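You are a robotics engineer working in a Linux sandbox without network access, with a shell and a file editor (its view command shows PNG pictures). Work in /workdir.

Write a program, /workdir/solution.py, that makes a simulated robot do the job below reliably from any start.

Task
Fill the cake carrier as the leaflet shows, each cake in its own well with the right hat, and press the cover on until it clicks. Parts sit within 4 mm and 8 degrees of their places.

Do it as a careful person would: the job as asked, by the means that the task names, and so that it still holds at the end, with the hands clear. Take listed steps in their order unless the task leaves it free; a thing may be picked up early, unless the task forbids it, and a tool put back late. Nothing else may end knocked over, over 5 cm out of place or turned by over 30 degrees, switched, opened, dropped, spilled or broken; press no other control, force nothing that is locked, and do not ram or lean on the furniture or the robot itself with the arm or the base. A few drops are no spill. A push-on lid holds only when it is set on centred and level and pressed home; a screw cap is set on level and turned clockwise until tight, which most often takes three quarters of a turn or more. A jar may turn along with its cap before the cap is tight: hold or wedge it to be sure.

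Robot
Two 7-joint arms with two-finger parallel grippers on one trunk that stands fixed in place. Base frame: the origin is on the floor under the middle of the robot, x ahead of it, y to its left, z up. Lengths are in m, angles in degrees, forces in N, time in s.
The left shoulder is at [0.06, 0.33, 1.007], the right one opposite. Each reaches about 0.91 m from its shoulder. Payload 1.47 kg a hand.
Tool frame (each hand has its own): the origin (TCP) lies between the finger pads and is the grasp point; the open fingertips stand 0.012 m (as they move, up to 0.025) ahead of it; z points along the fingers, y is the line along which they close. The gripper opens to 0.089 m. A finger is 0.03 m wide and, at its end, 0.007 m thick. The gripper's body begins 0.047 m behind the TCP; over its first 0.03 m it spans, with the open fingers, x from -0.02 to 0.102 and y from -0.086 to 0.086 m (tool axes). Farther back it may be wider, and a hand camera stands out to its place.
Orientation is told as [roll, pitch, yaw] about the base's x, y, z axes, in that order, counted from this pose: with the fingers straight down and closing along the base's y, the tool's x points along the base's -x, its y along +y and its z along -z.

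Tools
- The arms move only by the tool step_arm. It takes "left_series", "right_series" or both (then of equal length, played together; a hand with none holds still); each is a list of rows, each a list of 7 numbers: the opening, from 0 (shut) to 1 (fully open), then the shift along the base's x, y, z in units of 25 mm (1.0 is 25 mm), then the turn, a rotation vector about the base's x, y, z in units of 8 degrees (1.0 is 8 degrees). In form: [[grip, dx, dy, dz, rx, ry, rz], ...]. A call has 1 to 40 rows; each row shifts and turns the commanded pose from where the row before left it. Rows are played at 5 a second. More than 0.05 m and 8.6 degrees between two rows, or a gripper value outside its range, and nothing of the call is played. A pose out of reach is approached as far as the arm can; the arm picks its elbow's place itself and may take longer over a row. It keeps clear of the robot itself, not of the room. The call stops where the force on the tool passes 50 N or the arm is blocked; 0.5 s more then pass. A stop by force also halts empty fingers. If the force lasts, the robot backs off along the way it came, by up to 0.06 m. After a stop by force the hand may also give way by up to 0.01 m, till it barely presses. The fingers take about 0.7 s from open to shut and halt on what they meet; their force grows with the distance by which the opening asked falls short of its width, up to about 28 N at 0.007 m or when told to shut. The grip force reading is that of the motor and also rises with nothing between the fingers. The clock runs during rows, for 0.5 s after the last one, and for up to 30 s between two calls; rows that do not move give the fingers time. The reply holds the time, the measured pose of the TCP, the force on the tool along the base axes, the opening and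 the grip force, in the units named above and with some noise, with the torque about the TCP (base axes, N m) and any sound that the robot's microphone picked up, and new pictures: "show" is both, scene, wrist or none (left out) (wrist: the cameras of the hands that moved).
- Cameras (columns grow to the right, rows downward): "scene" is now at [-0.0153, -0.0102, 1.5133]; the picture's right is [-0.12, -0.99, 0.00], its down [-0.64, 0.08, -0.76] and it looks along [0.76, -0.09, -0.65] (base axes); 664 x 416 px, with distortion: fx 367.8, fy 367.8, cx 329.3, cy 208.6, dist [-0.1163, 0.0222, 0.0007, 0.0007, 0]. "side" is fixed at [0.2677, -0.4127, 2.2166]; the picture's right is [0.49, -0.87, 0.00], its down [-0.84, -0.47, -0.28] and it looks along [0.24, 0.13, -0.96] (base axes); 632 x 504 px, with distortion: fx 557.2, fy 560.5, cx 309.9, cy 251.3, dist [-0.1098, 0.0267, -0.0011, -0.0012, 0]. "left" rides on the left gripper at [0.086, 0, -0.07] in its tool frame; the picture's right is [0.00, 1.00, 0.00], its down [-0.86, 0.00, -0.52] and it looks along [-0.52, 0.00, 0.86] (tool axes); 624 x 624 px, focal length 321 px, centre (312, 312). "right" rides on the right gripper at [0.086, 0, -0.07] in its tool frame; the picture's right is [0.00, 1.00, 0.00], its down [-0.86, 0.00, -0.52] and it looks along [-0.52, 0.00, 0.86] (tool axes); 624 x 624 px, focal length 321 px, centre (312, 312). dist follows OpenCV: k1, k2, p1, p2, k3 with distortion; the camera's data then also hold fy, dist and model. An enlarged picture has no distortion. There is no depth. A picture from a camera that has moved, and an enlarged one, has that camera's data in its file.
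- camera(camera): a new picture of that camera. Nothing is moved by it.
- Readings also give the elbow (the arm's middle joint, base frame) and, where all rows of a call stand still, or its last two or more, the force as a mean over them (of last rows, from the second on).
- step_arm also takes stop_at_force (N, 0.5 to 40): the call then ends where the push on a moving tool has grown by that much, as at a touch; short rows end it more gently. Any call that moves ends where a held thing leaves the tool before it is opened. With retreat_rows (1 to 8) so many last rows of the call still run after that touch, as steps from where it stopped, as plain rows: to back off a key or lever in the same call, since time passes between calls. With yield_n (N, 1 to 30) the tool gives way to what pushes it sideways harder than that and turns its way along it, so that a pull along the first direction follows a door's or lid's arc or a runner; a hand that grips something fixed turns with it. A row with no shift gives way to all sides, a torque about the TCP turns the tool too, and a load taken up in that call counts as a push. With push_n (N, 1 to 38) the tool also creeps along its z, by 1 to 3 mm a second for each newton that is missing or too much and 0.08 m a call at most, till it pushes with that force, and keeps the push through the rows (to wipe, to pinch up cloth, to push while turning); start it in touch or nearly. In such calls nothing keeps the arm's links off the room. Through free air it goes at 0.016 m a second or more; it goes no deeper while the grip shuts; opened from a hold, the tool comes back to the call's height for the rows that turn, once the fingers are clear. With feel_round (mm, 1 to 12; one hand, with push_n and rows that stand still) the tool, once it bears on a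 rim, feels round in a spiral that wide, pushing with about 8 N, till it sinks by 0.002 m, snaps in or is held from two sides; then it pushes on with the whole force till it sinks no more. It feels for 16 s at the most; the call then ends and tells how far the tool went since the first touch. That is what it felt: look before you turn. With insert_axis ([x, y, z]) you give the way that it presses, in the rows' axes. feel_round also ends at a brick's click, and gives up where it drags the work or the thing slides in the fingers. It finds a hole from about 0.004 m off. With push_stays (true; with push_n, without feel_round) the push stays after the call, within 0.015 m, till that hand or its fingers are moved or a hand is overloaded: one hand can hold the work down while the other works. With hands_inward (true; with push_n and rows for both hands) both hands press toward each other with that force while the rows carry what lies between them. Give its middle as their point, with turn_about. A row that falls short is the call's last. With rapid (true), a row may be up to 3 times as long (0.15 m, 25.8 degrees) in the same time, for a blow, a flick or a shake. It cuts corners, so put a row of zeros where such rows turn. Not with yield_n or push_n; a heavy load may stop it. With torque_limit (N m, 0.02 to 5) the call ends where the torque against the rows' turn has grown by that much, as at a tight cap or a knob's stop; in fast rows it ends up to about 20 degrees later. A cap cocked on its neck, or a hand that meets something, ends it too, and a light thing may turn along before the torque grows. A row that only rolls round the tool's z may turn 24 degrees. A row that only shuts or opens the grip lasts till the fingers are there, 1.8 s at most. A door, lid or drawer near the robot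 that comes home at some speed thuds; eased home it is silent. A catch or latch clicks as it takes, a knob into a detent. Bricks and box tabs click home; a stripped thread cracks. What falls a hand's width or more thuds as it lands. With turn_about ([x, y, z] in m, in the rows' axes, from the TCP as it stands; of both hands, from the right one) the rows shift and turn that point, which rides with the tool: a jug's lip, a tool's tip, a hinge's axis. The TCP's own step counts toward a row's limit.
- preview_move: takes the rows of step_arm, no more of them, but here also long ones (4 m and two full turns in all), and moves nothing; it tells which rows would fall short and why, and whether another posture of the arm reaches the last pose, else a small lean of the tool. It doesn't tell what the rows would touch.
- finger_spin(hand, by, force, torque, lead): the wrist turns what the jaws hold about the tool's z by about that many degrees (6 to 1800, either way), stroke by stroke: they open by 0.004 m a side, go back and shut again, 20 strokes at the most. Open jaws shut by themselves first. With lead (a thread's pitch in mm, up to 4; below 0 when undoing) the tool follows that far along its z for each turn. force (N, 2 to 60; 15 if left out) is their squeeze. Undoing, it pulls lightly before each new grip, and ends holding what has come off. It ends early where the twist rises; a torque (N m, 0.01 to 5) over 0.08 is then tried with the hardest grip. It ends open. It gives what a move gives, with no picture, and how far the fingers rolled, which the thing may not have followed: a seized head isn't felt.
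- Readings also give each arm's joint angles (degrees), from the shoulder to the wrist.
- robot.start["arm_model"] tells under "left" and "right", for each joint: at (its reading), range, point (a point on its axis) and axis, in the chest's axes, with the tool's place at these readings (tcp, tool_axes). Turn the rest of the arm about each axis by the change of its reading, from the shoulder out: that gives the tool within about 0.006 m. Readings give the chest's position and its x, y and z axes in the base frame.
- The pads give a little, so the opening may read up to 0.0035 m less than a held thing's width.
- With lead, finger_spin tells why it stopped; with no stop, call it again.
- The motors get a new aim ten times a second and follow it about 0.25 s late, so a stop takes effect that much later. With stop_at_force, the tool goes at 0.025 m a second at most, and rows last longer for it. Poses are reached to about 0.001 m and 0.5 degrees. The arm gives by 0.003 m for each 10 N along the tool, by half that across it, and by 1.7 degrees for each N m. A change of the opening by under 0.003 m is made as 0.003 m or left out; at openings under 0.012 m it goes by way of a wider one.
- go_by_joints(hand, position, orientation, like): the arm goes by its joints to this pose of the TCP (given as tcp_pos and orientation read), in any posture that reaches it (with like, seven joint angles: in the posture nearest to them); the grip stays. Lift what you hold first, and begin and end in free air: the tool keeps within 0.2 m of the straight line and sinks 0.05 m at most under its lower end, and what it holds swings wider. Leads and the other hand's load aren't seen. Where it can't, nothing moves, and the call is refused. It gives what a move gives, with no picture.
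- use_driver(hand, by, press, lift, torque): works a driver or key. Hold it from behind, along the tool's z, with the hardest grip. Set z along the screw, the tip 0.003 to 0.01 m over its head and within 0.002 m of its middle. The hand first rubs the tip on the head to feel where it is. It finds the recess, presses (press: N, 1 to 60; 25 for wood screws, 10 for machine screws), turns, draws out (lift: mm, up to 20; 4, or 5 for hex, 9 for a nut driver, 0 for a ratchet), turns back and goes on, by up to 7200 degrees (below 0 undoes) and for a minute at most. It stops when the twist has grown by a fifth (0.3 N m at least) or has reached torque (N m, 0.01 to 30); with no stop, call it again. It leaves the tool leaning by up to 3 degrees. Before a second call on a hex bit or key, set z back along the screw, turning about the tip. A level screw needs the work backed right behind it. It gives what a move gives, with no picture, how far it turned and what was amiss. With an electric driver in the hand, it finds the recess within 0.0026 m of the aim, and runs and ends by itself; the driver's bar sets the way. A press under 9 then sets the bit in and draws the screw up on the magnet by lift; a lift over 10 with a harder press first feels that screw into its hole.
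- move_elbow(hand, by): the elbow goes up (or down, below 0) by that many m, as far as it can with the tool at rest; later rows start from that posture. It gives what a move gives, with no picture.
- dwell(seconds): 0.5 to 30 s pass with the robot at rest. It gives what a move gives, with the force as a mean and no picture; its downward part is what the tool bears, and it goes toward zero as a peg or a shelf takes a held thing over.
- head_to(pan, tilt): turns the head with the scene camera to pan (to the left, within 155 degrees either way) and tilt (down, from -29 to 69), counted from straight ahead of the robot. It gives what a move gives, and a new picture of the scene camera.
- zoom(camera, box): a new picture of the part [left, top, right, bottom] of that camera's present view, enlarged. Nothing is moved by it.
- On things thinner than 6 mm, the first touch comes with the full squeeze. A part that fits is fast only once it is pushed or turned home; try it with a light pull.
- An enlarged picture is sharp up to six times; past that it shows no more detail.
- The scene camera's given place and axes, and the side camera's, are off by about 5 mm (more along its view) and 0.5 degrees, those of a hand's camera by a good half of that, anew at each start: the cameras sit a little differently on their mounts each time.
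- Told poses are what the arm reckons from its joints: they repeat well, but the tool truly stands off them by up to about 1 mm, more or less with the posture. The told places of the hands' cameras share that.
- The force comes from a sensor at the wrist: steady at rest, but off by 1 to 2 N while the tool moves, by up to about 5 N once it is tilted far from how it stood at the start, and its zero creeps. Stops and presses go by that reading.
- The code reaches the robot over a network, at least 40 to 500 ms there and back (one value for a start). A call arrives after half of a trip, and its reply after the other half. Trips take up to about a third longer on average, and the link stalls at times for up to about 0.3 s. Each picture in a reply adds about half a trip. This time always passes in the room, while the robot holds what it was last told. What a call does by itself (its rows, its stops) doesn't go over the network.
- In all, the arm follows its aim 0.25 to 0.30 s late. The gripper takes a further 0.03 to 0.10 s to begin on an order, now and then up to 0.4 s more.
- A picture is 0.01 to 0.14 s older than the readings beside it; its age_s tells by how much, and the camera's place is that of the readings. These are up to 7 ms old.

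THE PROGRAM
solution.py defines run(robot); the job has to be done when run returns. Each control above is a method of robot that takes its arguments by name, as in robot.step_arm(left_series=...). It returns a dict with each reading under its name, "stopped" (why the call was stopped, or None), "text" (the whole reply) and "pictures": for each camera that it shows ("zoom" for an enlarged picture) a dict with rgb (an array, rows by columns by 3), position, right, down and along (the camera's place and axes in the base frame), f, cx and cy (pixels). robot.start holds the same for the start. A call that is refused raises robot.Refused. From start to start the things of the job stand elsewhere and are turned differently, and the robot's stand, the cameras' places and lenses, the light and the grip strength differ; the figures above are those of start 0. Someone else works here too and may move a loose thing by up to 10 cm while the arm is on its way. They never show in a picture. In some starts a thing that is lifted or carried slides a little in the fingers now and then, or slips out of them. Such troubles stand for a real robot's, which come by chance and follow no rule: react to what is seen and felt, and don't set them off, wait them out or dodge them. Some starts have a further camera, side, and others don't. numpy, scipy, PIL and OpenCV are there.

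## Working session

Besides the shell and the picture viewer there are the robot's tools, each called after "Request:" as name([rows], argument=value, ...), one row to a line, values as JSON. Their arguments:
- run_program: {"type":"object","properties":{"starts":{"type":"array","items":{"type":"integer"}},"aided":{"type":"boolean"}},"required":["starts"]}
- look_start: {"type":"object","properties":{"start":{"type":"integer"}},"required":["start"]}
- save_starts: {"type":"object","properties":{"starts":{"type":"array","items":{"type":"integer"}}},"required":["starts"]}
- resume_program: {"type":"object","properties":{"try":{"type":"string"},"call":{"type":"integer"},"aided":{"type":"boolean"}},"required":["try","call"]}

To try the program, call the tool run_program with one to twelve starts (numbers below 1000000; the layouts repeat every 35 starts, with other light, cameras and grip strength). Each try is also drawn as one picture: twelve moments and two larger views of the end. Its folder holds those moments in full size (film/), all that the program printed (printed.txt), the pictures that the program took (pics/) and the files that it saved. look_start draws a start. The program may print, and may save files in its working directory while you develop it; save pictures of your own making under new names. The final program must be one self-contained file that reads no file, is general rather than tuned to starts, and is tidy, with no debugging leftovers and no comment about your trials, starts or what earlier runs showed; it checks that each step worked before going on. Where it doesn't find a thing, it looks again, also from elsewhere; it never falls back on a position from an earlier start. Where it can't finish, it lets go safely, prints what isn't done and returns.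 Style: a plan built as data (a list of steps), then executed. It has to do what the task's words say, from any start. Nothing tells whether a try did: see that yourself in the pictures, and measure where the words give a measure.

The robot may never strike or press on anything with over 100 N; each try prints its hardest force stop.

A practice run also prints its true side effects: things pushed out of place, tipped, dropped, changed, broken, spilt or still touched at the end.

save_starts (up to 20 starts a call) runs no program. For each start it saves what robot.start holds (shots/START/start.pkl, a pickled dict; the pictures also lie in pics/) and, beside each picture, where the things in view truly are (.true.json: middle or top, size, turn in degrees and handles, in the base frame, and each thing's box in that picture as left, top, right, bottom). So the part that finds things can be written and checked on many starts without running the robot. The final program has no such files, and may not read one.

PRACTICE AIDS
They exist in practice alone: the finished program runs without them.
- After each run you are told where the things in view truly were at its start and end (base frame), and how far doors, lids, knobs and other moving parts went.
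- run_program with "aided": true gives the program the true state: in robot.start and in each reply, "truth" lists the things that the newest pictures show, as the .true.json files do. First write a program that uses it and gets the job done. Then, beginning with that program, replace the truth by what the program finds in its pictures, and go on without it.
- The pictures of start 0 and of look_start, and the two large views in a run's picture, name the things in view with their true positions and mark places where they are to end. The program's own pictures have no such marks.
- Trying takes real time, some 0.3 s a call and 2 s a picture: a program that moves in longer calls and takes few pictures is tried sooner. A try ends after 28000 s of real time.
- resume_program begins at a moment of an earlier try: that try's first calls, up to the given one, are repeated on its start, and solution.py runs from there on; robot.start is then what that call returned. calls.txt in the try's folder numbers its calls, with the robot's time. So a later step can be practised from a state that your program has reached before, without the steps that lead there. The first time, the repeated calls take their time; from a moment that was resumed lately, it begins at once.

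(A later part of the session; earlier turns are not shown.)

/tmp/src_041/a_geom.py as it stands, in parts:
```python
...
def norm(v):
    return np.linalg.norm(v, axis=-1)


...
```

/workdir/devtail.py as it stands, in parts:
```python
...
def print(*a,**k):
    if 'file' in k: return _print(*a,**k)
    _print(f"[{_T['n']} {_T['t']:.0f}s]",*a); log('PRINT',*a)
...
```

Request:
run_program(starts=[25,26,27,28,29,30,31,32,33,34])

```text
start 25: the program ran to its end; ended at 1077 s after 511 calls; force stops 0; side effects: none; picture: runs/042_start25/film.png
truly, at the start (base frame, m): teal carrier base middle [0.648, -0.144, 0.751], turned 101.0 degrees; white six well insert middle [0.707, 0.16, 0.761], turned -97.0 degrees; lemon bite cake middle [0.558, 0.164, 0.767], turned -22.0 degrees; blue hat pick middle [0.498, -0.344, 0.759], turned 75.0 degrees; red velvet bite cake middle [0.464, 0.299, 0.767], turned 43.0 degrees; green hat pick middle [0.399, -0.484, 0.75], turned -158.0 degrees; chocolate bite cake middle [0.572, 0.33, 0.763], turned -104.0 degrees; pink hat pick middle [0.719, -0.315, 0.75], turned -25.0 degrees; chocolate bite cake middle [0.538, 0.085, 0.767], turned -93.0 degrees; pink hat pick middle [0.38, -0.176, 0.75], turned -148.0 degrees; red velvet bite cake middle [0.451, 0.031, 0.766], turned -66.0 degrees; green hat pick middle [0.429, -0.64, 0.751], turned -11.0 degrees; lemon bite cake middle [0.418, 0.176, 0.766], turned 144.0 degrees; blue hat pick middle [0.49, -0.492, 0.759], turned 152.0 degrees; clear carrier cover middle [0.684, -0.508, 0.811], turned 164.0 degrees; pick block middle [0.452, -0.418, 0.752], turned -93.0 degrees
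truly, at the end (base frame, m): teal carrier base middle [0.645, -0.144, 0.751], turned 101.0 degrees; white six well insert middle [0.645, -0.144, 0.765], turned -79.0 degrees; lemon bite cake middle [0.7, -0.21, 0.767], turned -130.0 degrees; blue hat pick middle [0.7, -0.211, 0.806], turned -98.0 degrees; red velvet bite cake middle [0.607, -0.152, 0.767], turned 53.0 degrees; green hat pick middle [0.607, -0.151, 0.806], turned -113.0 degrees; chocolate bite cake middle [0.67, -0.062, 0.767], turned -147.0 degrees; pink hat pick middle [0.622, -0.227, 0.806], turned -5.0 degrees; chocolate bite cake middle [0.622, -0.227, 0.767], turned -163.0 degrees; pink hat pick middle [0.67, -0.063, 0.806], turned 128.0 degrees; red velvet bite cake middle [0.685, -0.136, 0.767], turned -109.0 degrees; green hat pick middle [0.685, -0.136, 0.806], turned 19.0 degrees; lemon bite cake middle [0.592, -0.078, 0.767], turned 129.0 degrees; blue hat pick middle [0.592, -0.077, 0.806], turned -87.0 degrees; clear carrier cover middle [0.645, -0.144, 0.815], turned -79.0 degrees; pick block middle [0.452, -0.418, 0.752], turned -93.0 degrees
the green hat slipped out of the fingers
The carrier is filled and its cover has clicked home.

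start 26: the program ran to its end; ended at 997 s after 483 calls; force stops 0; side effects: none; picture: runs/042_start26/film.png
truly, at the start (base frame, m): teal carrier base middle [0.596, -0.136, 0.751], turned -95.0 degrees; white six well insert middle [0.752, 0.216, 0.761], turned 106.0 degrees; lemon bite cake middle [0.581, 0.162, 0.767], turned -96.0 degrees; blue hat pick middle [0.542, -0.649, 0.751], turned -136.0 degrees; red velvet bite cake middle [0.499, 0.318, 0.766], turned 48.0 degrees; green hat pick middle [0.418, -0.665, 0.751], turned 63.0 degrees; chocolate bite cake middle [0.591, 0.249, 0.767], turned -96.0 degrees; pink hat pick middle [0.791, -0.237, 0.75], turned -93.0 degrees; chocolate bite cake middle [0.572, 0.074, 0.767], turned -96.0 degrees; pink hat pick middle [0.469, -0.201, 0.75], turned 158.0 degrees; red velvet bite cake middle [0.466, 0.033, 0.766], turned 41.0 degrees; green hat pick middle [0.401, -0.346, 0.751], turned 36.0 degrees; lemon bite cake middle [0.478, 0.161, 0.767], turned -13.0 degrees; blue hat pick middle [0.388, -0.531, 0.75], turned -22.0 degrees; clear carrier cover middle [0.67, -0.472, 0.811], turned 150.0 degrees; small baking sheet middle [0.54, 0.166, 0.742], turned -96.0 degrees
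truly, at the end (base frame, m): teal carrier base middle [0.599, -0.135, 0.751], turned -95.0 degrees; white six well insert middle [0.599, -0.135, 0.765], turned 85.0 degrees; lemon bite cake middle [0.633, -0.214, 0.767], turned -100.0 degrees; blue hat pick middle [0.566, -0.057, 0.806], turned 17.0 degrees; red velvet bite cake middle [0.56, -0.132, 0.767], turned 33.0 degrees; green hat pick middle [0.641, -0.138, 0.806], turned 29.0 degrees; chocolate bite cake middle [0.646, -0.064, 0.767], turned -154.0 degrees; pink hat pick middle [0.646, -0.064, 0.806], turned -55.0 degrees; chocolate bite cake middle [0.554, -0.207, 0.767], turned -159.0 degrees; pink hat pick middle [0.554, -0.207, 0.806], turned 1.0 degrees; red velvet bite cake middle [0.64, -0.139, 0.767], turned -14.0 degrees; green hat pick middle [0.56, -0.132, 0.806], turned 41.0 degrees; lemon bite cake middle [0.566, -0.057, 0.767], turned -47.0 degrees; blue hat pick middle [0.633, -0.214, 0.806], turned 4.0 degrees; clear carrier cover middle [0.599, -0.135, 0.815], turned -95.0 degrees; pick block middle [0.461, -0.424, 0.752], turned -96.0 degrees
The carrier is filled and its cover has clicked home.

start 27: the program ran to its end; ended at 860 s after 444 calls; force stops 0; side effects: none; picture: runs/042_start27/film.png
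truly, at the start (base frame, m): teal carrier base middle [0.576, -0.074, 0.751], turned -87.0 degrees; white six well insert middle [0.692, 0.32, 0.761], turned 168.0 degrees; lemon bite cake middle [0.494, 0.21, 0.767], turned -91.0 degrees; blue hat pick middle [0.523, -0.584, 0.75], turned 174.0 degrees; red velvet bite cake middle [0.42, 0.318, 0.767], turned -23.0 degrees; green hat pick middle [0.377, -0.56, 0.75], turned 96.0 degrees; chocolate bite cake middle [0.495, 0.298, 0.767], turned -91.0 degrees; pink hat pick middle [0.429, -0.362, 0.759], turned -19.0 degrees; chocolate bite cake middle [0.654, 0.156, 0.763], turned -4.0 degrees; pink hat pick middle [0.43, -0.034, 0.751], turned -97.0 degrees; red velvet bite cake middle [0.411, 0.071, 0.766], turned -13.0 degrees; green hat pick middle [0.461, -0.115, 0.751], turned -47.0 degrees; lemon bite cake middle [0.412, 0.211, 0.767], turned -91.0 degrees; blue hat pick middle [0.4, -0.182, 0.75], turned 52.0 degrees; clear carrier cover middle [0.716, -0.367, 0.811], turned -171.0 degrees; small baking sheet middle [0.453, 0.211, 0.742], turned -91.0 degrees
truly, at the end (base frame, m): teal carrier base middle [0.578, -0.071, 0.751], turned -87.0 degrees; white six well insert middle [0.578, -0.072, 0.765], turned 93.0 degrees; lemon bite cake middle [0.533, 0.003, 0.767], turned -108.0 degrees; blue hat pick middle [0.623, -0.145, 0.806], turned -18.0 degrees; red velvet bite cake middle [0.538, -0.074, 0.767], turned -12.0 degrees; green hat pick middle [0.618, -0.069, 0.806], turned 14.0 degrees; chocolate bite cake middle [0.614, 0.007, 0.767], turned -144.0 degrees; pink hat pick middle [0.614, 0.006, 0.806], turned 7.0 degrees; chocolate bite cake middle [0.542, -0.149, 0.767], turned -3.0 degrees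; pink hat pick middle [0.543, -0.149, 0.806], turned 12.0 degrees; red velvet bite cake middle [0.618, -0.069, 0.767], turned -60.0 degrees; green hat pick middle [0.538, -0.074, 0.806], turned 174.0 degrees; lemon bite cake middle [0.623, -0.145, 0.767], turned -120.0 degrees; blue hat pick middle [0.534, 0.003, 0.806], turned -62.0 degrees; clear carrier cover middle [0.578, -0.071, 0.815], turned -87.0 degrees; pick block middle [0.478, -0.409, 0.752], turned -84.0 degrees
The carrier is filled and its cover has clicked home.

start 28: the program ran to its end; ended at 1010 s after 593 calls; force stops 0; side effects: none; picture: runs/042_start28/film.png
truly, at the start (base frame, m): teal carrier base middle [0.75, -0.114, 0.751], turned -93.0 degrees; white six well insert middle [0.776, 0.144, 0.761], turned 88.0 degrees; lemon bite cake middle [0.644, 0.199, 0.767], turned -93.0 degrees; blue hat pick middle [0.508, -0.543, 0.75], turned 128.0 degrees; red velvet bite cake middle [0.563, 0.426, 0.763], turned 64.0 degrees; green hat pick middle [0.565, -0.186, 0.75], turned 62.0 degrees; chocolate bite cake middle [0.653, 0.331, 0.767], turned 54.0 degrees; pink hat pick middle [0.524, -0.223, 0.751], turned 170.0 degrees; chocolate bite cake middle [0.622, 0.087, 0.767], turned -56.0 degrees; pink hat pick middle [0.69, -0.478, 0.751], turned -137.0 degrees; red velvet bite cake middle [0.513, 0.113, 0.766], turned -131.0 degrees; green hat pick middle [0.506, -0.522, 0.759], turned -92.0 degrees; lemon bite cake middle [0.562, 0.204, 0.767], turned -93.0 degrees; blue hat pick middle [0.679, -0.266, 0.75], turned 26.0 degrees; clear carrier cover middle [0.891, -0.413, 0.811], turned 100.0 degrees; pick block middle [0.579, -0.414, 0.752], turned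 -91.0 degrees
truly, at the end (base frame, m): teal carrier base middle [0.751, -0.114, 0.751], turned -93.0 degrees; white six well insert middle [0.751, -0.114, 0.765], turned 87.0 degrees; lemon bite cake middle [0.715, -0.037, 0.767], turned -126.0 degrees; blue hat pick middle [0.714, -0.038, 0.806], turned -134.0 degrees; red velvet bite cake middle [0.711, -0.113, 0.767], turned 56.0 degrees; green hat pick middle [0.79, -0.116, 0.806], turned -55.0 degrees; chocolate bite cake middle [0.794, -0.04, 0.767], turned -50.0 degrees; pink hat pick middle [0.794, -0.041, 0.806], turned -55.0 degrees; chocolate bite cake middle [0.707, -0.189, 0.767], turned -135.0 degrees; pink hat pick middle [0.707, -0.188, 0.806], turned -64.0 degrees; red velvet bite cake middle [0.79, -0.116, 0.767], turned -162.0 degrees; green hat pick middle [0.712, -0.113, 0.806], turned 4.0 degrees; lemon bite cake middle [0.788, -0.192, 0.767], turned -99.0 degrees; blue hat pick middle [0.787, -0.192, 0.806], turned -81.0 degrees; clear carrier cover middle [0.751, -0.114, 0.815], turned 87.0 degrees; pick block middle [0.579, -0.414, 0.752], turned -91.0 degrees
the grip on the lemon cake missed
the green hat is not where it was
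the pink hat slipped out of the fingers
The carrier is filled and its cover has clicked home.

start 29: the program ran to its end; ended at 1049 s after 522 calls; force stops 0; side effects: none; picture: runs/042_start29/film.png
truly, at the start (base frame, m): teal carrier base middle [0.591, 0.033, 0.751], turned 2.0 degrees; white six well insert middle [0.611, 0.322, 0.761], turned -84.0 degrees; lemon bite cake middle [0.437, 0.356, 0.767], turned -85.0 degrees; blue hat pick middle [0.59, -0.302, 0.751], turned -39.0 degrees; red velvet bite cake middle [0.348, 0.437, 0.767], turned -85.0 degrees; green hat pick middle [0.54, -0.118, 0.751], turned 77.0 degrees; chocolate bite cake middle [0.423, 0.453, 0.767], turned 35.0 degrees; pink hat pick middle [0.422, -0.075, 0.75], turned -131.0 degrees; chocolate bite cake middle [0.48, 0.183, 0.763], turned 117.0 degrees; pink hat pick middle [0.393, -0.016, 0.75], turned 110.0 degrees; red velvet bite cake middle [0.373, 0.152, 0.763], turned -95.0 degrees; green hat pick middle [0.411, -0.215, 0.751], turned 171.0 degrees; lemon bite cake middle [0.355, 0.349, 0.767], turned -85.0 degrees; blue hat pick middle [0.528, -0.225, 0.75], turned 94.0 degrees; clear carrier cover middle [0.712, -0.329, 0.811], turned -86.0 degrees; small baking sheet middle [0.396, 0.353, 0.742], turned -85.0 degrees
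truly, at the end (base frame, m): teal carrier base middle [0.593, 0.036, 0.751], turned 2.0 degrees; white six well insert middle [0.593, 0.035, 0.765], turned -178.0 degrees; lemon bite cake middle [0.67, 0.076, 0.767], turned -139.0 degrees; blue hat pick middle [0.52, -0.007, 0.806], turned -130.0 degrees; red velvet bite cake middle [0.593, 0.074, 0.767], turned 156.0 degrees; green hat pick middle [0.593, 0.074, 0.806], turned -110.0 degrees; chocolate bite cake middle [0.518, 0.074, 0.767], turned 32.0 degrees; pink hat pick middle [0.672, -0.003, 0.806], turned 47.0 degrees; chocolate bite cake middle [0.671, -0.003, 0.767], turned 91.0 degrees; pink hat pick middle [0.517, 0.074, 0.806], turned -49.0 degrees; red velvet bite cake middle [0.594, -0.004, 0.767], turned -60.0 degrees; green hat pick middle [0.595, -0.003, 0.806], turned 21.0 degrees; lemon bite cake middle [0.52, -0.007, 0.767], turned -132.0 degrees; blue hat pick middle [0.669, 0.076, 0.806], turned 112.0 degrees; clear carrier cover middle [0.593, 0.036, 0.815], turned 2.0 degrees; pick block middle [0.463, -0.258, 0.752], turned -83.0 degrees
the red velvet cake is not where it was
The carrier is filled and its cover has clicked home.

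start 30: the program ran to its end; ended at 1122 s after 531 calls; force stops 0; side effects: none; picture: runs/042_start30/film.png
truly, at the start (base frame, m): teal carrier base middle [0.643, -0.106, 0.751], turned -18.0 degrees; white six well insert middle [0.738, 0.192, 0.761], turned -92.0 degrees; lemon bite cake middle [0.622, 0.208, 0.767], turned -1.0 degrees; blue hat pick middle [0.441, -0.401, 0.75], turned 116.0 degrees; red velvet bite cake middle [0.502, 0.388, 0.763], turned -158.0 degrees; green hat pick middle [0.649, -0.252, 0.751], turned -77.0 degrees; chocolate bite cake middle [0.611, 0.355, 0.765], turned -72.0 degrees; pink hat pick middle [0.458, -0.302, 0.75], turned 136.0 degrees; chocolate bite cake middle [0.591, 0.114, 0.767], turned -92.0 degrees; pink hat pick middle [0.585, -0.499, 0.75], turned 177.0 degrees; red velvet bite cake middle [0.509, 0.116, 0.767], turned -92.0 degrees; green hat pick middle [0.618, -0.387, 0.751], turned -111.0 degrees; lemon bite cake middle [0.477, 0.225, 0.766], turned -161.0 degrees; blue hat pick middle [0.476, -0.581, 0.75], turned 23.0 degrees; clear carrier cover middle [0.762, -0.454, 0.811], turned 54.0 degrees; pick block middle [0.52, -0.391, 0.752], turned -92.0 degrees
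truly, at the end (base frame, m): teal carrier base middle [0.649, -0.1, 0.751], turned -18.0 degrees; white six well insert middle [0.649, -0.099, 0.765], turned 162.0 degrees; lemon bite cake middle [0.734, -0.084, 0.767], turned -31.0 degrees; blue hat pick middle [0.564, -0.113, 0.806], turned -1.0 degrees; red velvet bite cake middle [0.661, -0.061, 0.767], turned 99.0 degrees; green hat pick middle [0.662, -0.061, 0.806], turned -118.0 degrees; chocolate bite cake middle [0.59, -0.037, 0.767], turned -74.0 degrees; pink hat pick middle [0.59, -0.037, 0.806], turned -79.0 degrees; chocolate bite cake middle [0.71, -0.16, 0.767], turned -87.0 degrees; pink hat pick middle [0.71, -0.16, 0.806], turned -93.0 degrees; red velvet bite cake middle [0.636, -0.135, 0.767], turned -69.0 degrees; green hat pick middle [0.636, -0.136, 0.806], turned -48.0 degrees; lemon bite cake middle [0.564, -0.113, 0.767], turned 161.0 degrees; blue hat pick middle [0.735, -0.083, 0.806], turned -8.0 degrees; clear carrier cover middle [0.649, -0.1, 0.815], turned -18.0 degrees; pick block middle [0.52, -0.391, 0.752], turned -92.0 degrees
the grip on the insert missed
The carrier is filled and its cover has clicked home.

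start 31: the program ran to its end; ended at 1018 s after 545 calls; force stops 0; side effects: none; picture: runs/042_start31/film.png
truly, at the start (base frame, m): teal carrier base middle [0.703, 0.103, 0.751], turned 38.0 degrees; white six well insert middle [0.715, 0.397, 0.761], turned -80.0 degrees; lemon bite cake middle [0.563, 0.383, 0.767], turned -83.0 degrees; blue hat pick middle [0.533, -0.249, 0.756], turned -133.0 degrees; red velvet bite cake middle [0.433, 0.451, 0.766], turned 83.0 degrees; green hat pick middle [0.532, -0.068, 0.75], turned -103.0 degrees; chocolate bite cake middle [0.553, 0.47, 0.767], turned -83.0 degrees; pink hat pick middle [0.489, -0.076, 0.75], turned -176.0 degrees; chocolate bite cake middle [0.587, 0.297, 0.767], turned 64.0 degrees; pink hat pick middle [0.619, -0.081, 0.751], turned 18.0 degrees; red velvet bite cake middle [0.471, 0.301, 0.767], turned -157.0 degrees; green hat pick middle [0.679, -0.373, 0.75], turned -146.0 degrees; lemon bite cake middle [0.482, 0.373, 0.767], turned -83.0 degrees; blue hat pick middle [0.63, -0.423, 0.751], turned -65.0 degrees; clear carrier cover middle [0.811, -0.234, 0.811], turned 112.0 degrees; small baking sheet middle [0.523, 0.378, 0.742], turned -83.0 degrees
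truly, at the end (base frame, m): teal carrier base middle [0.705, 0.106, 0.751], turned 37.0 degrees; white six well insert middle [0.706, 0.106, 0.765], turned -142.0 degrees; lemon bite cake middle [0.742, 0.184, 0.767], turned -113.0 degrees; blue hat pick middle [0.671, 0.028, 0.806], turned -69.0 degrees; red velvet bite cake middle [0.682, 0.137, 0.767], turned 13.0 degrees; green hat pick middle [0.682, 0.137, 0.806], turned -53.0 degrees; chocolate bite cake middle [0.622, 0.09, 0.767], turned -178.0 degrees; pink hat pick middle [0.621, 0.089, 0.806], turned -60.0 degrees; chocolate bite cake middle [0.788, 0.121, 0.767], turned 50.0 degrees; pink hat pick middle [0.789, 0.12, 0.806], turned -130.0 degrees; red velvet bite cake middle [0.73, 0.073, 0.767], turned 106.0 degrees; green hat pick middle [0.73, 0.073, 0.806], turned -136.0 degrees; lemon bite cake middle [0.671, 0.028, 0.767], turned -81.0 degrees; blue hat pick middle [0.743, 0.184, 0.806], turned -84.0 degrees; clear carrier cover middle [0.705, 0.106, 0.815], turned -143.0 degrees; pick block middle [0.577, -0.215, 0.752], turned -83.0 degrees
the cover is not where it was
The carrier is filled and its cover has clicked home.

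start 32: the program ran to its end; ended at 1028 s after 503 calls; force stops 0; side effects: none; picture: runs/042_start32/film.png
truly, at the start (base frame, m): teal carrier base middle [0.691, -0.023, 0.751], turned 9.0 degrees; white six well insert middle [0.669, 0.227, 0.761], turned -88.0 degrees; lemon bite cake middle [0.525, 0.289, 0.767], turned -87.0 degrees; blue hat pick middle [0.488, -0.389, 0.759], turned -19.0 degrees; red velvet bite cake middle [0.419, 0.391, 0.767], turned -119.0 degrees; green hat pick middle [0.445, -0.209, 0.75], turned -154.0 degrees; chocolate bite cake middle [0.543, 0.397, 0.767], turned -11.0 degrees; pink hat pick middle [0.615, -0.336, 0.751], turned 117.0 degrees; chocolate bite cake middle [0.53, 0.214, 0.767], turned 53.0 degrees; pink hat pick middle [0.545, -0.509, 0.751], turned 26.0 degrees; red velvet bite cake middle [0.432, 0.133, 0.765], turned -170.0 degrees; green hat pick middle [0.589, -0.257, 0.75], turned 56.0 degrees; lemon bite cake middle [0.443, 0.285, 0.767], turned -87.0 degrees; blue hat pick middle [0.635, -0.197, 0.75], turned -124.0 degrees; clear carrier cover middle [0.827, -0.383, 0.811], turned 72.0 degrees; pick block middle [0.525, -0.33, 0.752], turned -85.0 degrees
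truly, at the end (base frame, m): teal carrier base middle [0.695, -0.022, 0.751], turned 9.0 degrees; white six well insert middle [0.695, -0.022, 0.765], turned -171.0 degrees; lemon bite cake middle [0.764, 0.029, 0.767], turned -119.0 degrees; blue hat pick middle [0.765, 0.029, 0.806], turned 16.0 degrees; red velvet bite cake middle [0.689, 0.018, 0.767], turned 155.0 degrees; green hat pick middle [0.702, -0.06, 0.806], turned 112.0 degrees; chocolate bite cake middle [0.777, -0.05, 0.767], turned -60.0 degrees; pink hat pick middle [0.614, 0.006, 0.806], turned -50.0 degrees; chocolate bite cake middle [0.614, 0.006, 0.767], turned 36.0 degrees; pink hat pick middle [0.776, -0.05, 0.806], turned -77.0 degrees; red velvet bite cake middle [0.701, -0.06, 0.767], turned -122.0 degrees; green hat pick middle [0.69, 0.017, 0.806], turned -163.0 degrees; lemon bite cake middle [0.626, -0.073, 0.767], turned -101.0 degrees; blue hat pick middle [0.627, -0.073, 0.806], turned 8.0 degrees; clear carrier cover middle [0.695, -0.022, 0.815], turned -171.0 degrees; pick block middle [0.525, -0.33, 0.752], turned -85.0 degrees
the grip on the cover missed
The carrier is filled and its cover has clicked home.

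start 33: the program ran to its end; ended at 1004 s after 561 calls; force stops 0; side effects: none; picture: runs/042_start33/film.png
truly, at the start (base frame, m): teal carrier base middle [0.719, -0.006, 0.751], turned -93.0 degrees; white six well insert middle [0.735, 0.403, 0.761], turned -86.0 degrees; lemon bite cake middle [0.604, 0.291, 0.767], turned -87.0 degrees; blue hat pick middle [0.637, -0.349, 0.75], turned 134.0 degrees; red velvet bite cake middle [0.594, 0.514, 0.763], turned 140.0 degrees; green hat pick middle [0.657, -0.383, 0.751], turned 80.0 degrees; chocolate bite cake middle [0.599, 0.378, 0.767], turned -87.0 degrees; pink hat pick middle [0.525, -0.323, 0.759], turned -125.0 degrees; chocolate bite cake middle [0.593, 0.199, 0.767], turned 1.0 degrees; pink hat pick middle [0.588, -0.12, 0.751], turned -167.0 degrees; red velvet bite cake middle [0.515, 0.177, 0.767], turned 91.0 degrees; green hat pick middle [0.525, -0.052, 0.751], turned 139.0 degrees; lemon bite cake middle [0.522, 0.286, 0.767], turned -87.0 degrees; blue hat pick middle [0.72, -0.231, 0.75], turned -165.0 degrees; clear carrier cover middle [0.814, -0.34, 0.811], turned 0.0 degrees; pick block middle [0.567, -0.332, 0.752], turned -88.0 degrees
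truly, at the end (base frame, m): teal carrier base middle [0.718, -0.005, 0.751], turned -93.0 degrees; white six well insert middle [0.718, -0.004, 0.765], turned -93.0 degrees; lemon bite cake middle [0.755, -0.083, 0.767], turned -112.0 degrees; blue hat pick middle [0.683, 0.073, 0.806], turned -16.0 degrees; red velvet bite cake middle [0.759, -0.007, 0.767], turned 105.0 degrees; green hat pick middle [0.678, -0.003, 0.806], turned -163.0 degrees; chocolate bite cake middle [0.674, -0.077, 0.767], turned -153.0 degrees; pink hat pick middle [0.674, -0.077, 0.806], turned -109.0 degrees; chocolate bite cake middle [0.763, 0.069, 0.767], turned -19.0 degrees; pink hat pick middle [0.763, 0.068, 0.806], turned 12.0 degrees; red velvet bite cake middle [0.679, -0.003, 0.767], turned 31.0 degrees; green hat pick middle [0.759, -0.007, 0.806], turned -98.0 degrees; lemon bite cake middle [0.682, 0.073, 0.767], turned -49.0 degrees; blue hat pick middle [0.755, -0.084, 0.806], turned 5.0 degrees; clear carrier cover middle [0.718, -0.005, 0.815], turned 87.0 degrees; pick block middle [0.567, -0.333, 0.752], turned -88.0 degrees
the grip on the chocolate cake missed
the chocolate cake does not sit right
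The carrier is filled and its cover has clicked home.

start 34: the program ran to its end; ended at 899 s after 475 calls; force stops 0; side effects: none; picture: runs/042_start34/film.png
truly, at the start (base frame, m): teal carrier base middle [0.575, 0.082, 0.751], turned -109.0 degrees; white six well insert middle [0.616, 0.379, 0.761], turned -100.0 degrees; lemon bite cake middle [0.49, 0.399, 0.767], turned 85.0 degrees; blue hat pick middle [0.521, -0.438, 0.751], turned -162.0 degrees; red velvet bite cake middle [0.41, 0.493, 0.767], turned -180.0 degrees; green hat pick middle [0.546, -0.392, 0.751], turned 65.0 degrees; chocolate bite cake middle [0.478, 0.5, 0.767], turned -94.0 degrees; pink hat pick middle [0.424, 0.099, 0.75], turned -46.0 degrees; chocolate bite cake middle [0.465, 0.324, 0.767], turned -94.0 degrees; pink hat pick middle [0.356, 0.054, 0.75], turned 13.0 degrees; red velvet bite cake middle [0.36, 0.188, 0.763], turned -73.0 degrees; green hat pick middle [0.384, 0.126, 0.75], turned -67.0 degrees; lemon bite cake middle [0.389, 0.418, 0.767], turned -94.0 degrees; blue hat pick middle [0.472, -0.294, 0.751], turned 3.0 degrees; clear carrier cover middle [0.541, -0.174, 0.811], turned 169.0 degrees; small baking sheet middle [0.43, 0.415, 0.742], turned -94.0 degrees
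truly, at the end (base frame, m): teal carrier base middle [0.577, 0.084, 0.751], turned -109.0 degrees; white six well insert middle [0.577, 0.083, 0.765], turned -108.0 degrees; lemon bite cake middle [0.591, -0.003, 0.767], turned 20.0 degrees; blue hat pick middle [0.564, 0.168, 0.806], turned -36.0 degrees; red velvet bite cake middle [0.616, 0.07, 0.767], turned 140.0 degrees; green hat pick middle [0.616, 0.07, 0.806], turned 17.0 degrees; chocolate bite cake middle [0.639, 0.142, 0.767], turned -121.0 degrees; pink hat pick middle [0.516, 0.023, 0.806], turned -107.0 degrees; chocolate bite cake middle [0.515, 0.023, 0.767], turned -130.0 degrees; pink hat pick middle [0.64, 0.142, 0.806], turned -16.0 degrees; red velvet bite cake middle [0.539, 0.095, 0.767], turned -58.0 degrees; green hat pick middle [0.539, 0.095, 0.806], turned 26.0 degrees; lemon bite cake middle [0.563, 0.168, 0.767], turned -118.0 degrees; blue hat pick middle [0.592, -0.002, 0.806], turned -79.0 degrees; clear carrier cover middle [0.577, 0.084, 0.815], turned -109.0 degrees; pick block middle [0.362, -0.187, 0.752], turned -97.0 degrees
the insert slipped out of the fingers
The carrier is filled and its cover has clicked home.
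```

```bash
cd /workdir && ls runs/042_start33 runs/042_start33/film && cat runs/042_start33/printed.txt && grep -n -E '^WELLS|^FLOOR|^CAKE_TOP' solution.py && md5sum solution.py /tmp/final_v1.py
```

```text
runs/042_start33:
calls.txt
film
film.png
pics
printed.txt
solution.py

runs/042_start33/film:
00_0s.png
01_51s.png
02_86s.png
03_128s.png
04_180s.png
05_229s.png
06_330s.png
07_411s.png
08_584s.png
09_802s.png
10_892s.png
11_1004s.png
the grip on the chocolate cake missed
the chocolate cake does not sit right
The carrier is filled and its cover has clicked home.
321:FLOOR = 0.004
322:WELLS = grid((-0.076, 0, 0.076), (-0.04, 0.04), 0)
323:CAKE_TOP = 0.046
4278ba589cd244b3f8d8f711c788046e  solution.py
4278ba589cd244b3f8d8f711c788046e  /tmp/final_v1.py
```

View /workdir/runs/042_start33/film.png

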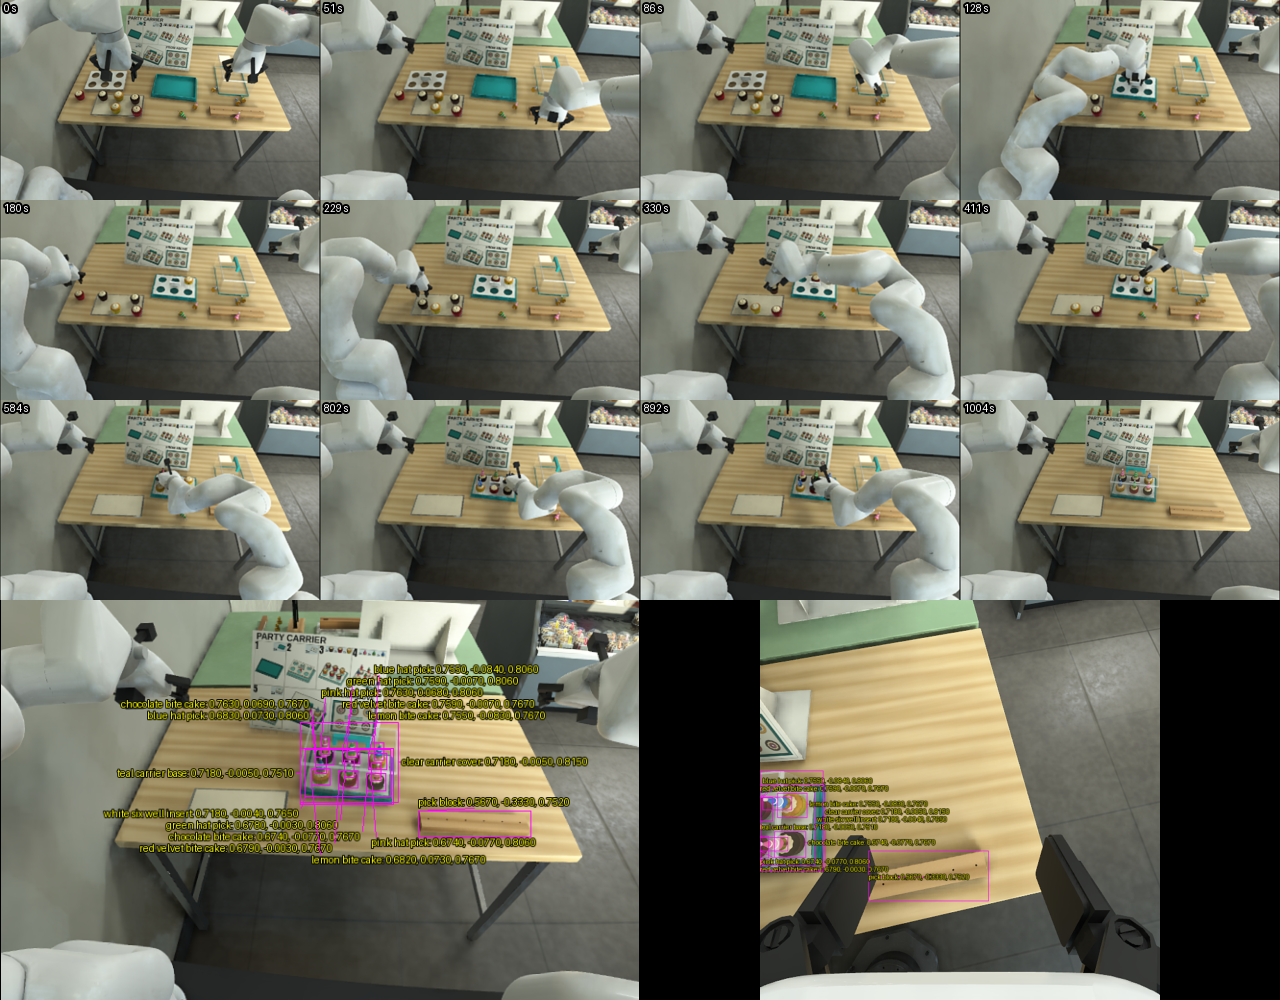

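```bash
cd /workdir && cat > /tmp/m42.py <<'E'
import numpy as np
# base(x,y,yaw) insert(x,y,yaw) cover(x,y,yaw); lemon x2, blue x2, red x2, green x2, choc x2, pink x2 (mm)
D={25:((645,-144,101),(645,-144,-79),(645,-144,-79),[(700,-210),(592,-78)],[(700,-211),(592,-77)],[(607,-152),(685,-136)],[(607,-151),(685,-136)],[(670,-62),(622,-227)],[(622,-227),(670,-63)]),
26:((599,-135,-95),(599,-135,85),(599,-135,-95),[(633,-214),(566,-57)],[(566,-57),(633,-214)],[(560,-132),(640,-139)],[(641,-138),(560,-132)],[(646,-64),(554,-207)],[(646,-64),(554,-207)]),
27:((578,-71,-87),(578,-72,93),(578,-71,-87),[(533,3),(623,-145)],[(623,-145),(534,3)],[(538,-74),(618,-69)],[(618,-69),(538,-74)],[(614,7),(542,-149)],[(614,6),(543,-149)]),
28:((751,-114,-93),(751,-114,87),(751,-114,87),[(715,-37),(788,-192)],[(714,-38),(787,-192)],[(711,-113),(790,-116)],[(790,-116),(712,-113)],[(794,-40),(707,-189)],[(794,-41),(707,-188)]),
29:((593,36,2),(593,35,-178),(593,36,2),[(670,76),(520,-7)],[(520,-7),(669,76)],[(593,74),(594,-4)],[(593,74),(595,-3)],[(518,74),(671,-3)],[(672,-3),(517,74)]),
30:((649,-100,-18),(649,-99,162),(649,-100,-18),[(734,-84),(564,-113)],[(564,-113),(735,-83)],[(661,-61),(636,-135)],[(662,-61),(636,-136)],[(590,-37),(710,-160)],[(590,-37),(710,-160)]),
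31:((705,106,37),(706,106,-142),(705,106,-143),[(742,184),(671,28)],[(671,28),(743,184)],[(682,137),(730,73)],[(682,137),(730,73)],[(622,90),(788,121)],[(621,89),(789,120)]),
32:((695,-22,9),(695,-22,-171),(695,-22,-171),[(764,29),(626,-73)],[(765,29),(627,-73)],[(689,18),(701,-60)],[(702,-60),(690,17)],[(777,-50),(614,6)],[(614,6),(776,-50)]),
33:((718,-5,-93),(718,-4,-93),(718,-5,87),[(755,-83),(682,73)],[(683,73),(755,-84)],[(759,-7),(679,-3)],[(678,-3),(759,-7)],[(674,-77),(763,69)],[(674,-77),(763,68)]),
34:((577,84,-109),(577,83,-108),(577,84,-109),[(591,-3),(563,168)],[(564,168),(592,-2)],[(616,70),(539,95)],[(616,70),(539,95)],[(639,142),(515,23)],[(516,23),(640,142)])}
W={'lemon':[(76,40),(-76,-40)],'red':[(0,40),(0,-40)],'choc':[(-76,40),(76,-40)]}
for s,(b,i,c,*p) in D.items():
    a=np.radians(b[2]);R=np.array([[np.cos(a),np.sin(a)],[-np.sin(a),np.cos(a)]])
    off=lambda q,w:np.linalg.norm((np.array(q)-b[:2])@R.T-np.array(w)[:,None],axis=-1).min(1).max()
    yaw=lambda t:abs((t[2]-b[2]+90)%180-90)
    print(s,'insert %.1f mm %d deg, cover %.1f mm %d deg'%(np.hypot(i[0]-b[0],i[1]-b[1]),yaw(i),np.hypot(c[0]-b[0],c[1]-b[1]),yaw(c)),
      'worst cake %.1f'%max(off(p[2*k],w) for k,w in enumerate(W.values())),'worst hat %.1f'%max(off(p[2*k+1],w) for k,w in enumerate(W.values())))
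E
python /tmp/m42.py; python - <<'E'
import glob
from PIL import Image,ImageDraw
ims=[]
for s in range(25,35):
    f=sorted(glob.glob(f'/workdir/runs/042_start{s}/film/*.png'))[-1]
    im=Image.open(f).convert('RGB'); ImageDraw.Draw(im).text((5,20),f'start {s}',fill=(255,0,0)); ims.append(im)
w,h=600,376
o=Image.new('RGB',(w*3,h*4))
for k,im in enumerate(ims): o.paste(im.resize((w,h)),(k%3*w,k//3*h))
o.save('/tmp/ends42.png')
E
```

```text
25 insert 0.0 mm 0 deg, cover 0.0 mm 0 deg worst cake 1.9 worst hat 1.9
26 insert 0.0 mm 0 deg, cover 0.0 mm 0 deg worst cake 1.5 worst hat 2.2
27 insert 1.0 mm 0 deg, cover 0.0 mm 0 deg worst cake 1.1 worst hat 1.1
28 insert 0.0 mm 0 deg, cover 0.0 mm 0 deg worst cake 1.2 worst hat 2.2
29 insert 1.0 mm 0 deg, cover 0.0 mm 0 deg worst cake 3.6 worst hat 3.0
30 insert 1.0 mm 0 deg, cover 0.0 mm 0 deg worst cake 3.1 worst hat 2.8
31 insert 1.0 mm 1 deg, cover 0.0 mm 0 deg worst cake 2.8 worst hat 3.3
32 insert 0.0 mm 0 deg, cover 0.0 mm 0 deg worst cake 1.5 worst hat 1.7
33 insert 1.0 mm 0 deg, cover 0.0 mm 0 deg worst cake 1.8 worst hat 1.8
34 insert 1.0 mm 1 deg, cover 0.0 mm 0 deg worst cake 2.3 worst hat 2.7
```

View /tmp/ends42.png

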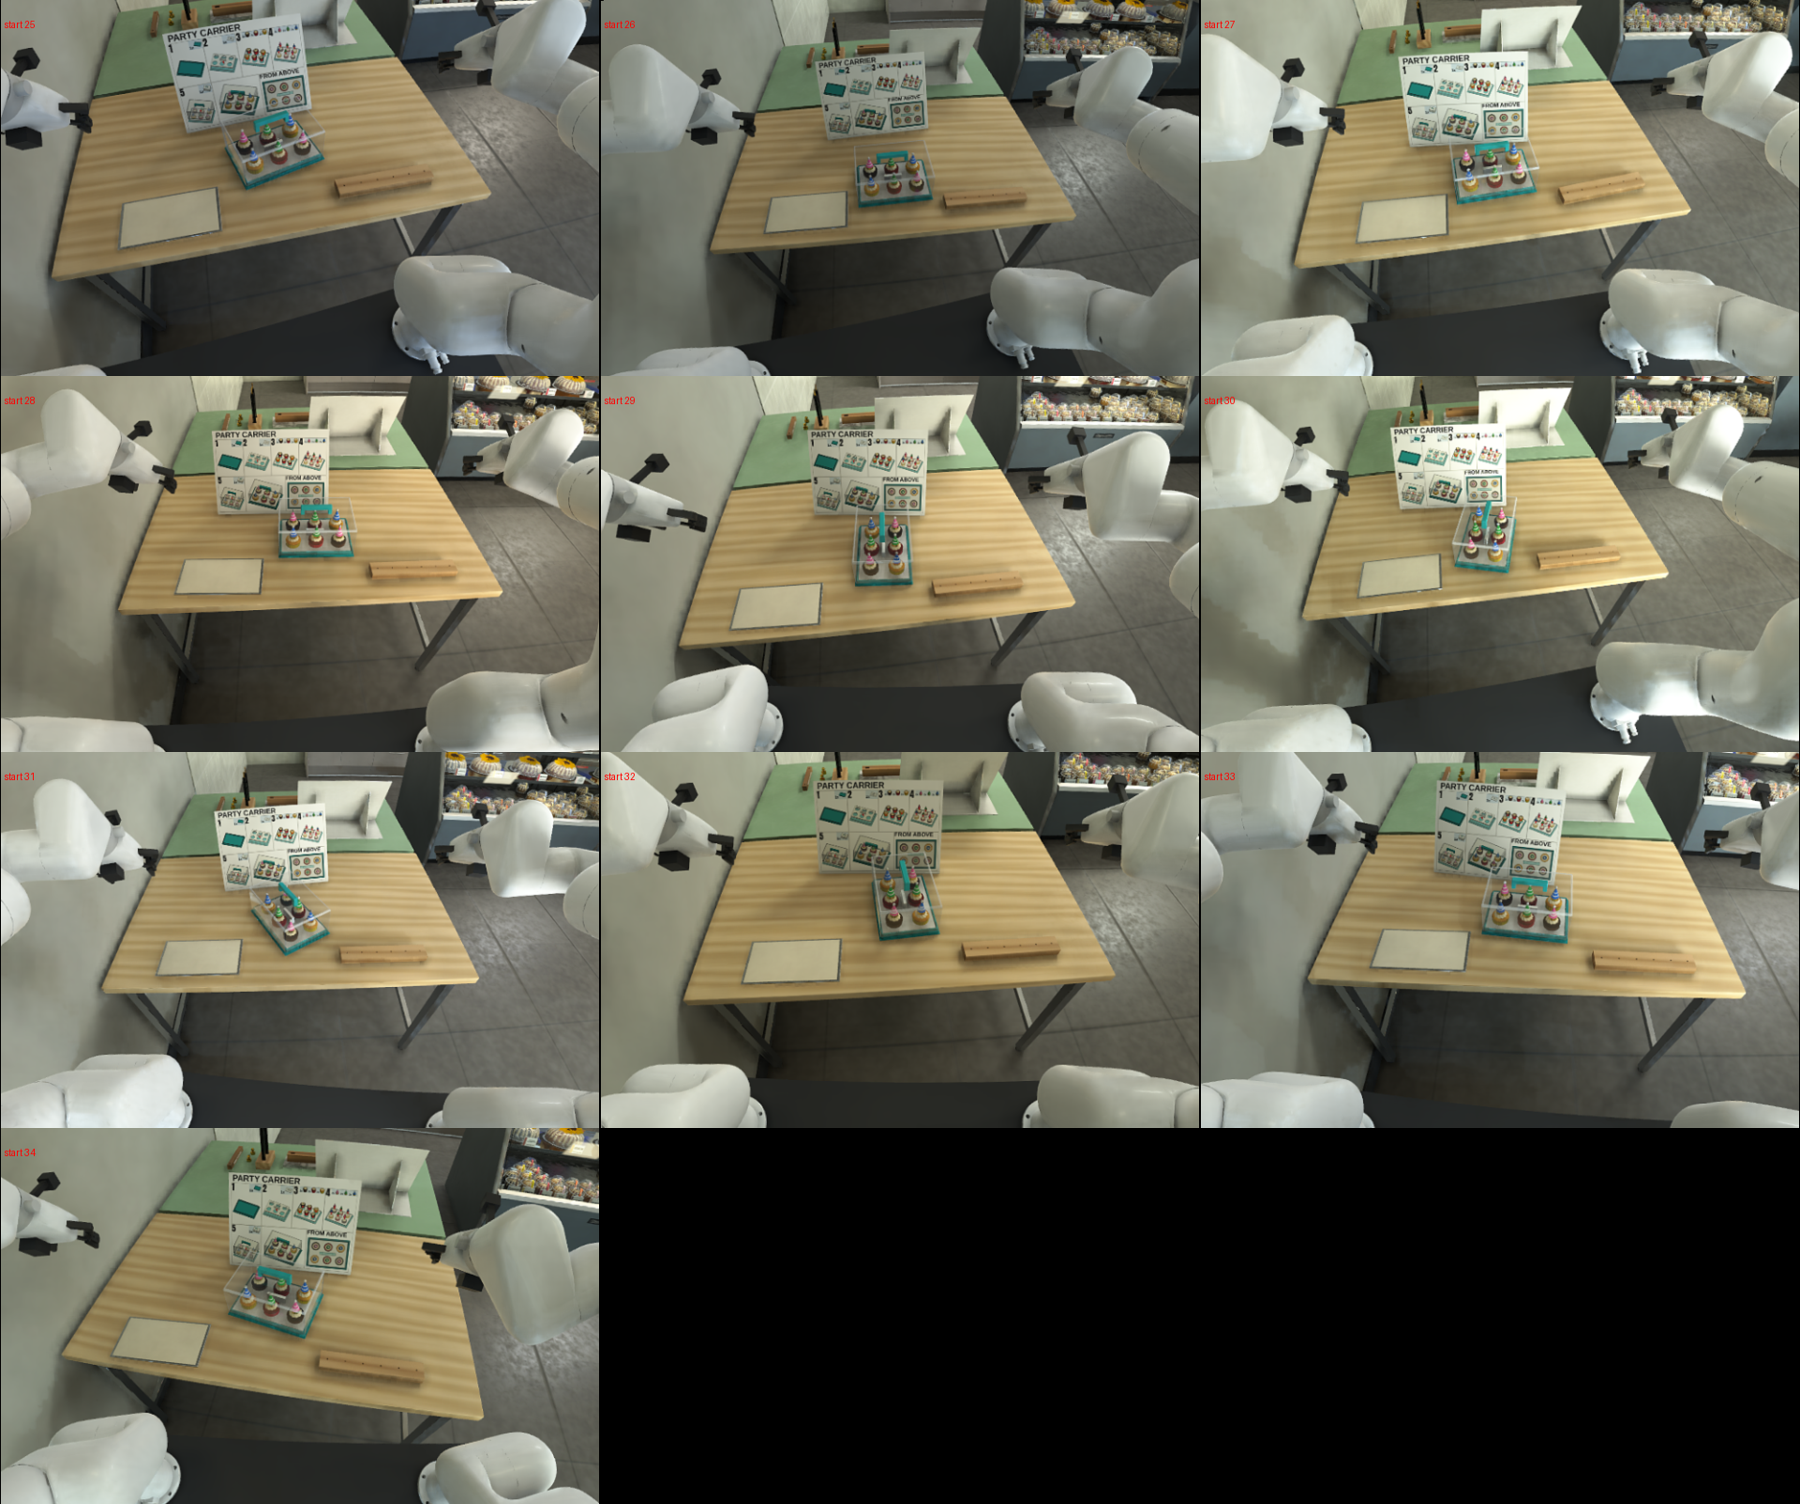

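```bash
cd /workdir && head -c 1500 runs/042_start30/calls.txt; echo; for s in 25 26 27 28 29 30 31 32 33 34; do echo "== $s: $(grep -c -i thud runs/042_start$s/calls.txt) thuds, $(grep -c -i -E 'snap|click' runs/042_start$s/calls.txt) clicks, $(ls runs/042_start$s/pics | wc -l) pics"; done; ls runs/042_start30/pics | head -30
```

```text
1 3.9 s go_by_joints
2 5.0 s step_arm
3 9.3 s go_by_joints
4 10.5 s step_arm
5 13.5 s go_by_joints
6 15.5 s step_arm
7 18.5 s go_by_joints
8 20.2 s go_by_joints
9 21.4 s step_arm
10 27.3 s go_by_joints
11 28.5 s step_arm
12 28.9 s zoom
13 32.1 s go_by_joints
14 33.3 s step_arm
15 33.7 s zoom
16 40.5 s go_by_joints
17 44.8 s go_by_joints
18 45.9 s step_arm
19 46.3 s zoom
20 53.0 s go_by_joints
21 54.1 s step_arm
22 54.6 s zoom
23 58.9 s go_by_joints
24 63.3 s go_by_joints
25 64.4 s step_arm
26 64.8 s zoom
27 68.0 s go_by_joints
28 69.2 s step_arm
29 69.6 s zoom
30 73.9 s go_by_joints
31 75.9 s step_arm
32 76.3 s zoom
33 82.7 s go_by_joints
34 83.8 s step_arm
35 84.2 s zoom
36 88.7 s go_by_joints
37 89.9 s step_arm
38 90.3 s zoom
39 93.3 s go_by_joints
40 95.3 s step_arm
41 95.7 s zoom
42 99.2 s go_by_joints
43 101.2 s step_arm
44 104.2 s go_by_joints
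45 105.4 s step_arm
46 105.8 s zoom
47 107.2 s step_arm
48 110.4 s step_arm
49 115.8 s step_arm
50 117.7 s step_arm
51 119.5 s step_arm
52 121.3 s step_arm
53 123.0 s step_arm
54 125.6 s step_arm
55 128.6 s go_by_joints
56 130.5 s step_arm
57 131.7 s go_by_joints
58 132.9 s step_arm
59 134.3 s go_by_joints
60 135.4 s step_arm
61 138.7 s go_by_joints
62 139.9 s step_arm
63 143.2 s go_by_joints
64 145.0 s go_by_joints
65 146.2 s step_arm
66 150.9 s go_by_joints
67 152.1 s step_arm
68 152.5 s zoom
69 156.0 s go_by_joints
70 157.1 s step_arm
71 157.6 s zoom
72 160.4 s go_by_joints
73 161.6 s step_arm
74 162.0 s zoom
75 167.8 s go_by_j
== 25: 0 thuds, 0 clicks, 202 pics
== 26: 0 thuds, 0 clicks, 188 pics
== 27: 0 thuds, 0 clicks, 182 pics
== 28: 0 thuds, 0 clicks, 254 pics
== 29: 0 thuds, 0 clicks, 220 pics
== 30: 0 thuds, 0 clicks, 220 pics
== 31: 0 thuds, 0 clicks, 220 pics
== 32: 0 thuds, 0 clicks, 204 pics
== 33: 0 thuds, 0 clicks, 246 pics
== 34: 0 thuds, 0 clicks, 194 pics
000_left.json
000_left.png
000_right.json
000_right.png
000_scene.json
000_scene.png
000_side.json
000_side.png
002_right.json
002_right.png
005_left.json
005_left.png
008_left.json
008_left.png
012_right.json
012_right.png
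016_zoom.json
016_zoom.png
020_zoom.json
020_zoom.png
026_zoom.json
026_zoom.png
030_zoom.json
030_zoom.png
036_zoom.json
036_zoom.png
039_zoom.json
039_zoom.png
044_zoom.json
044_zoom.png
```

```bash
cd /workdir && cat > /tmp/ev.py <<'E'
import glob,os,sys
from PIL import Image,ImageDraw
run=sys.argv[1]; starts=sys.argv[2:]
rows=[]
for s in starts:
    fs=sorted(glob.glob(f'/workdir/runs/{run}_start{s}/pics/*.png'),key=lambda f:int(os.path.basename(f).split('_')[0]))
    names=[os.path.basename(f) for f in fs]
    for k,n in enumerate(names):
        if k>8 and n.endswith('right.png') and names[k-1].endswith('zoom.png') and k+1<len(names) and names[k+1].endswith('left.png'):
            print(s,names[k-2:k+4]); rows.append((s,fs[k-2:k]+[fs[k],fs[k+1],fs[k+3]]))
w=330
for part in range(0,len(rows),5):
    r=rows[part:part+5]
    o=Image.new('RGB',(w*5,w*len(r)))
    for i,(s,fs) in enumerate(r):
        for j,f in enumerate(fs):
            im=Image.open(f).convert('RGB').resize((w,w)); ImageDraw.Draw(im).text((4,4),f'{s} {os.path.basename(f)}',fill=(255,0,0)); o.paste(im,(j*w,i*w))
    o.save(f'/tmp/ev{part//5}.png')
E
python /tmp/ev.py 042 25 26 27 28 29 30 31 32 33 34
```

```text
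25 ['403_zoom.png', '412_zoom.png', '432_right.png', '434_left.png', '436_left.png', '439_right.png']
28 ['089_zoom.png', '099_zoom.png', '114_right.png', '116_left.png', '119_left.png', '122_right.png']
28 ['460_zoom.png', '465_zoom.png', '469_right.png', '471_left.png', '473_left.png', '476_right.png']
28 ['514_zoom.png', '518_zoom.png', '536_right.png', '538_left.png', '540_left.png', '544_right.png']
29 ['144_zoom.png', '157_zoom.png', '162_right.png', '164_left.png', '167_left.png', '170_right.png']
30 ['056_zoom.png', '062_zoom.png', '078_right.png', '080_left.png', '083_left.png', '086_right.png']
31 ['389_zoom.png', '391_zoom.png', '396_right.png', '398_left.png', '400_left.png', '403_right.png']
32 ['498_zoom.png', '508_zoom.png', '520_right.png', '522_left.png', '525_left.png', '528_right.png']
33 ['141_zoom.png', '146_zoom.png', '159_right.png', '161_left.png', '164_left.png', '167_right.png']
33 ['243_zoom.png', '251_zoom.png', '256_right.png', '258_left.png', '260_left.png', '263_right.png']
34 ['068_zoom.png', '070_zoom.png', '089_right.png', '091_left.png', '093_left.png', '097_right.png']
```

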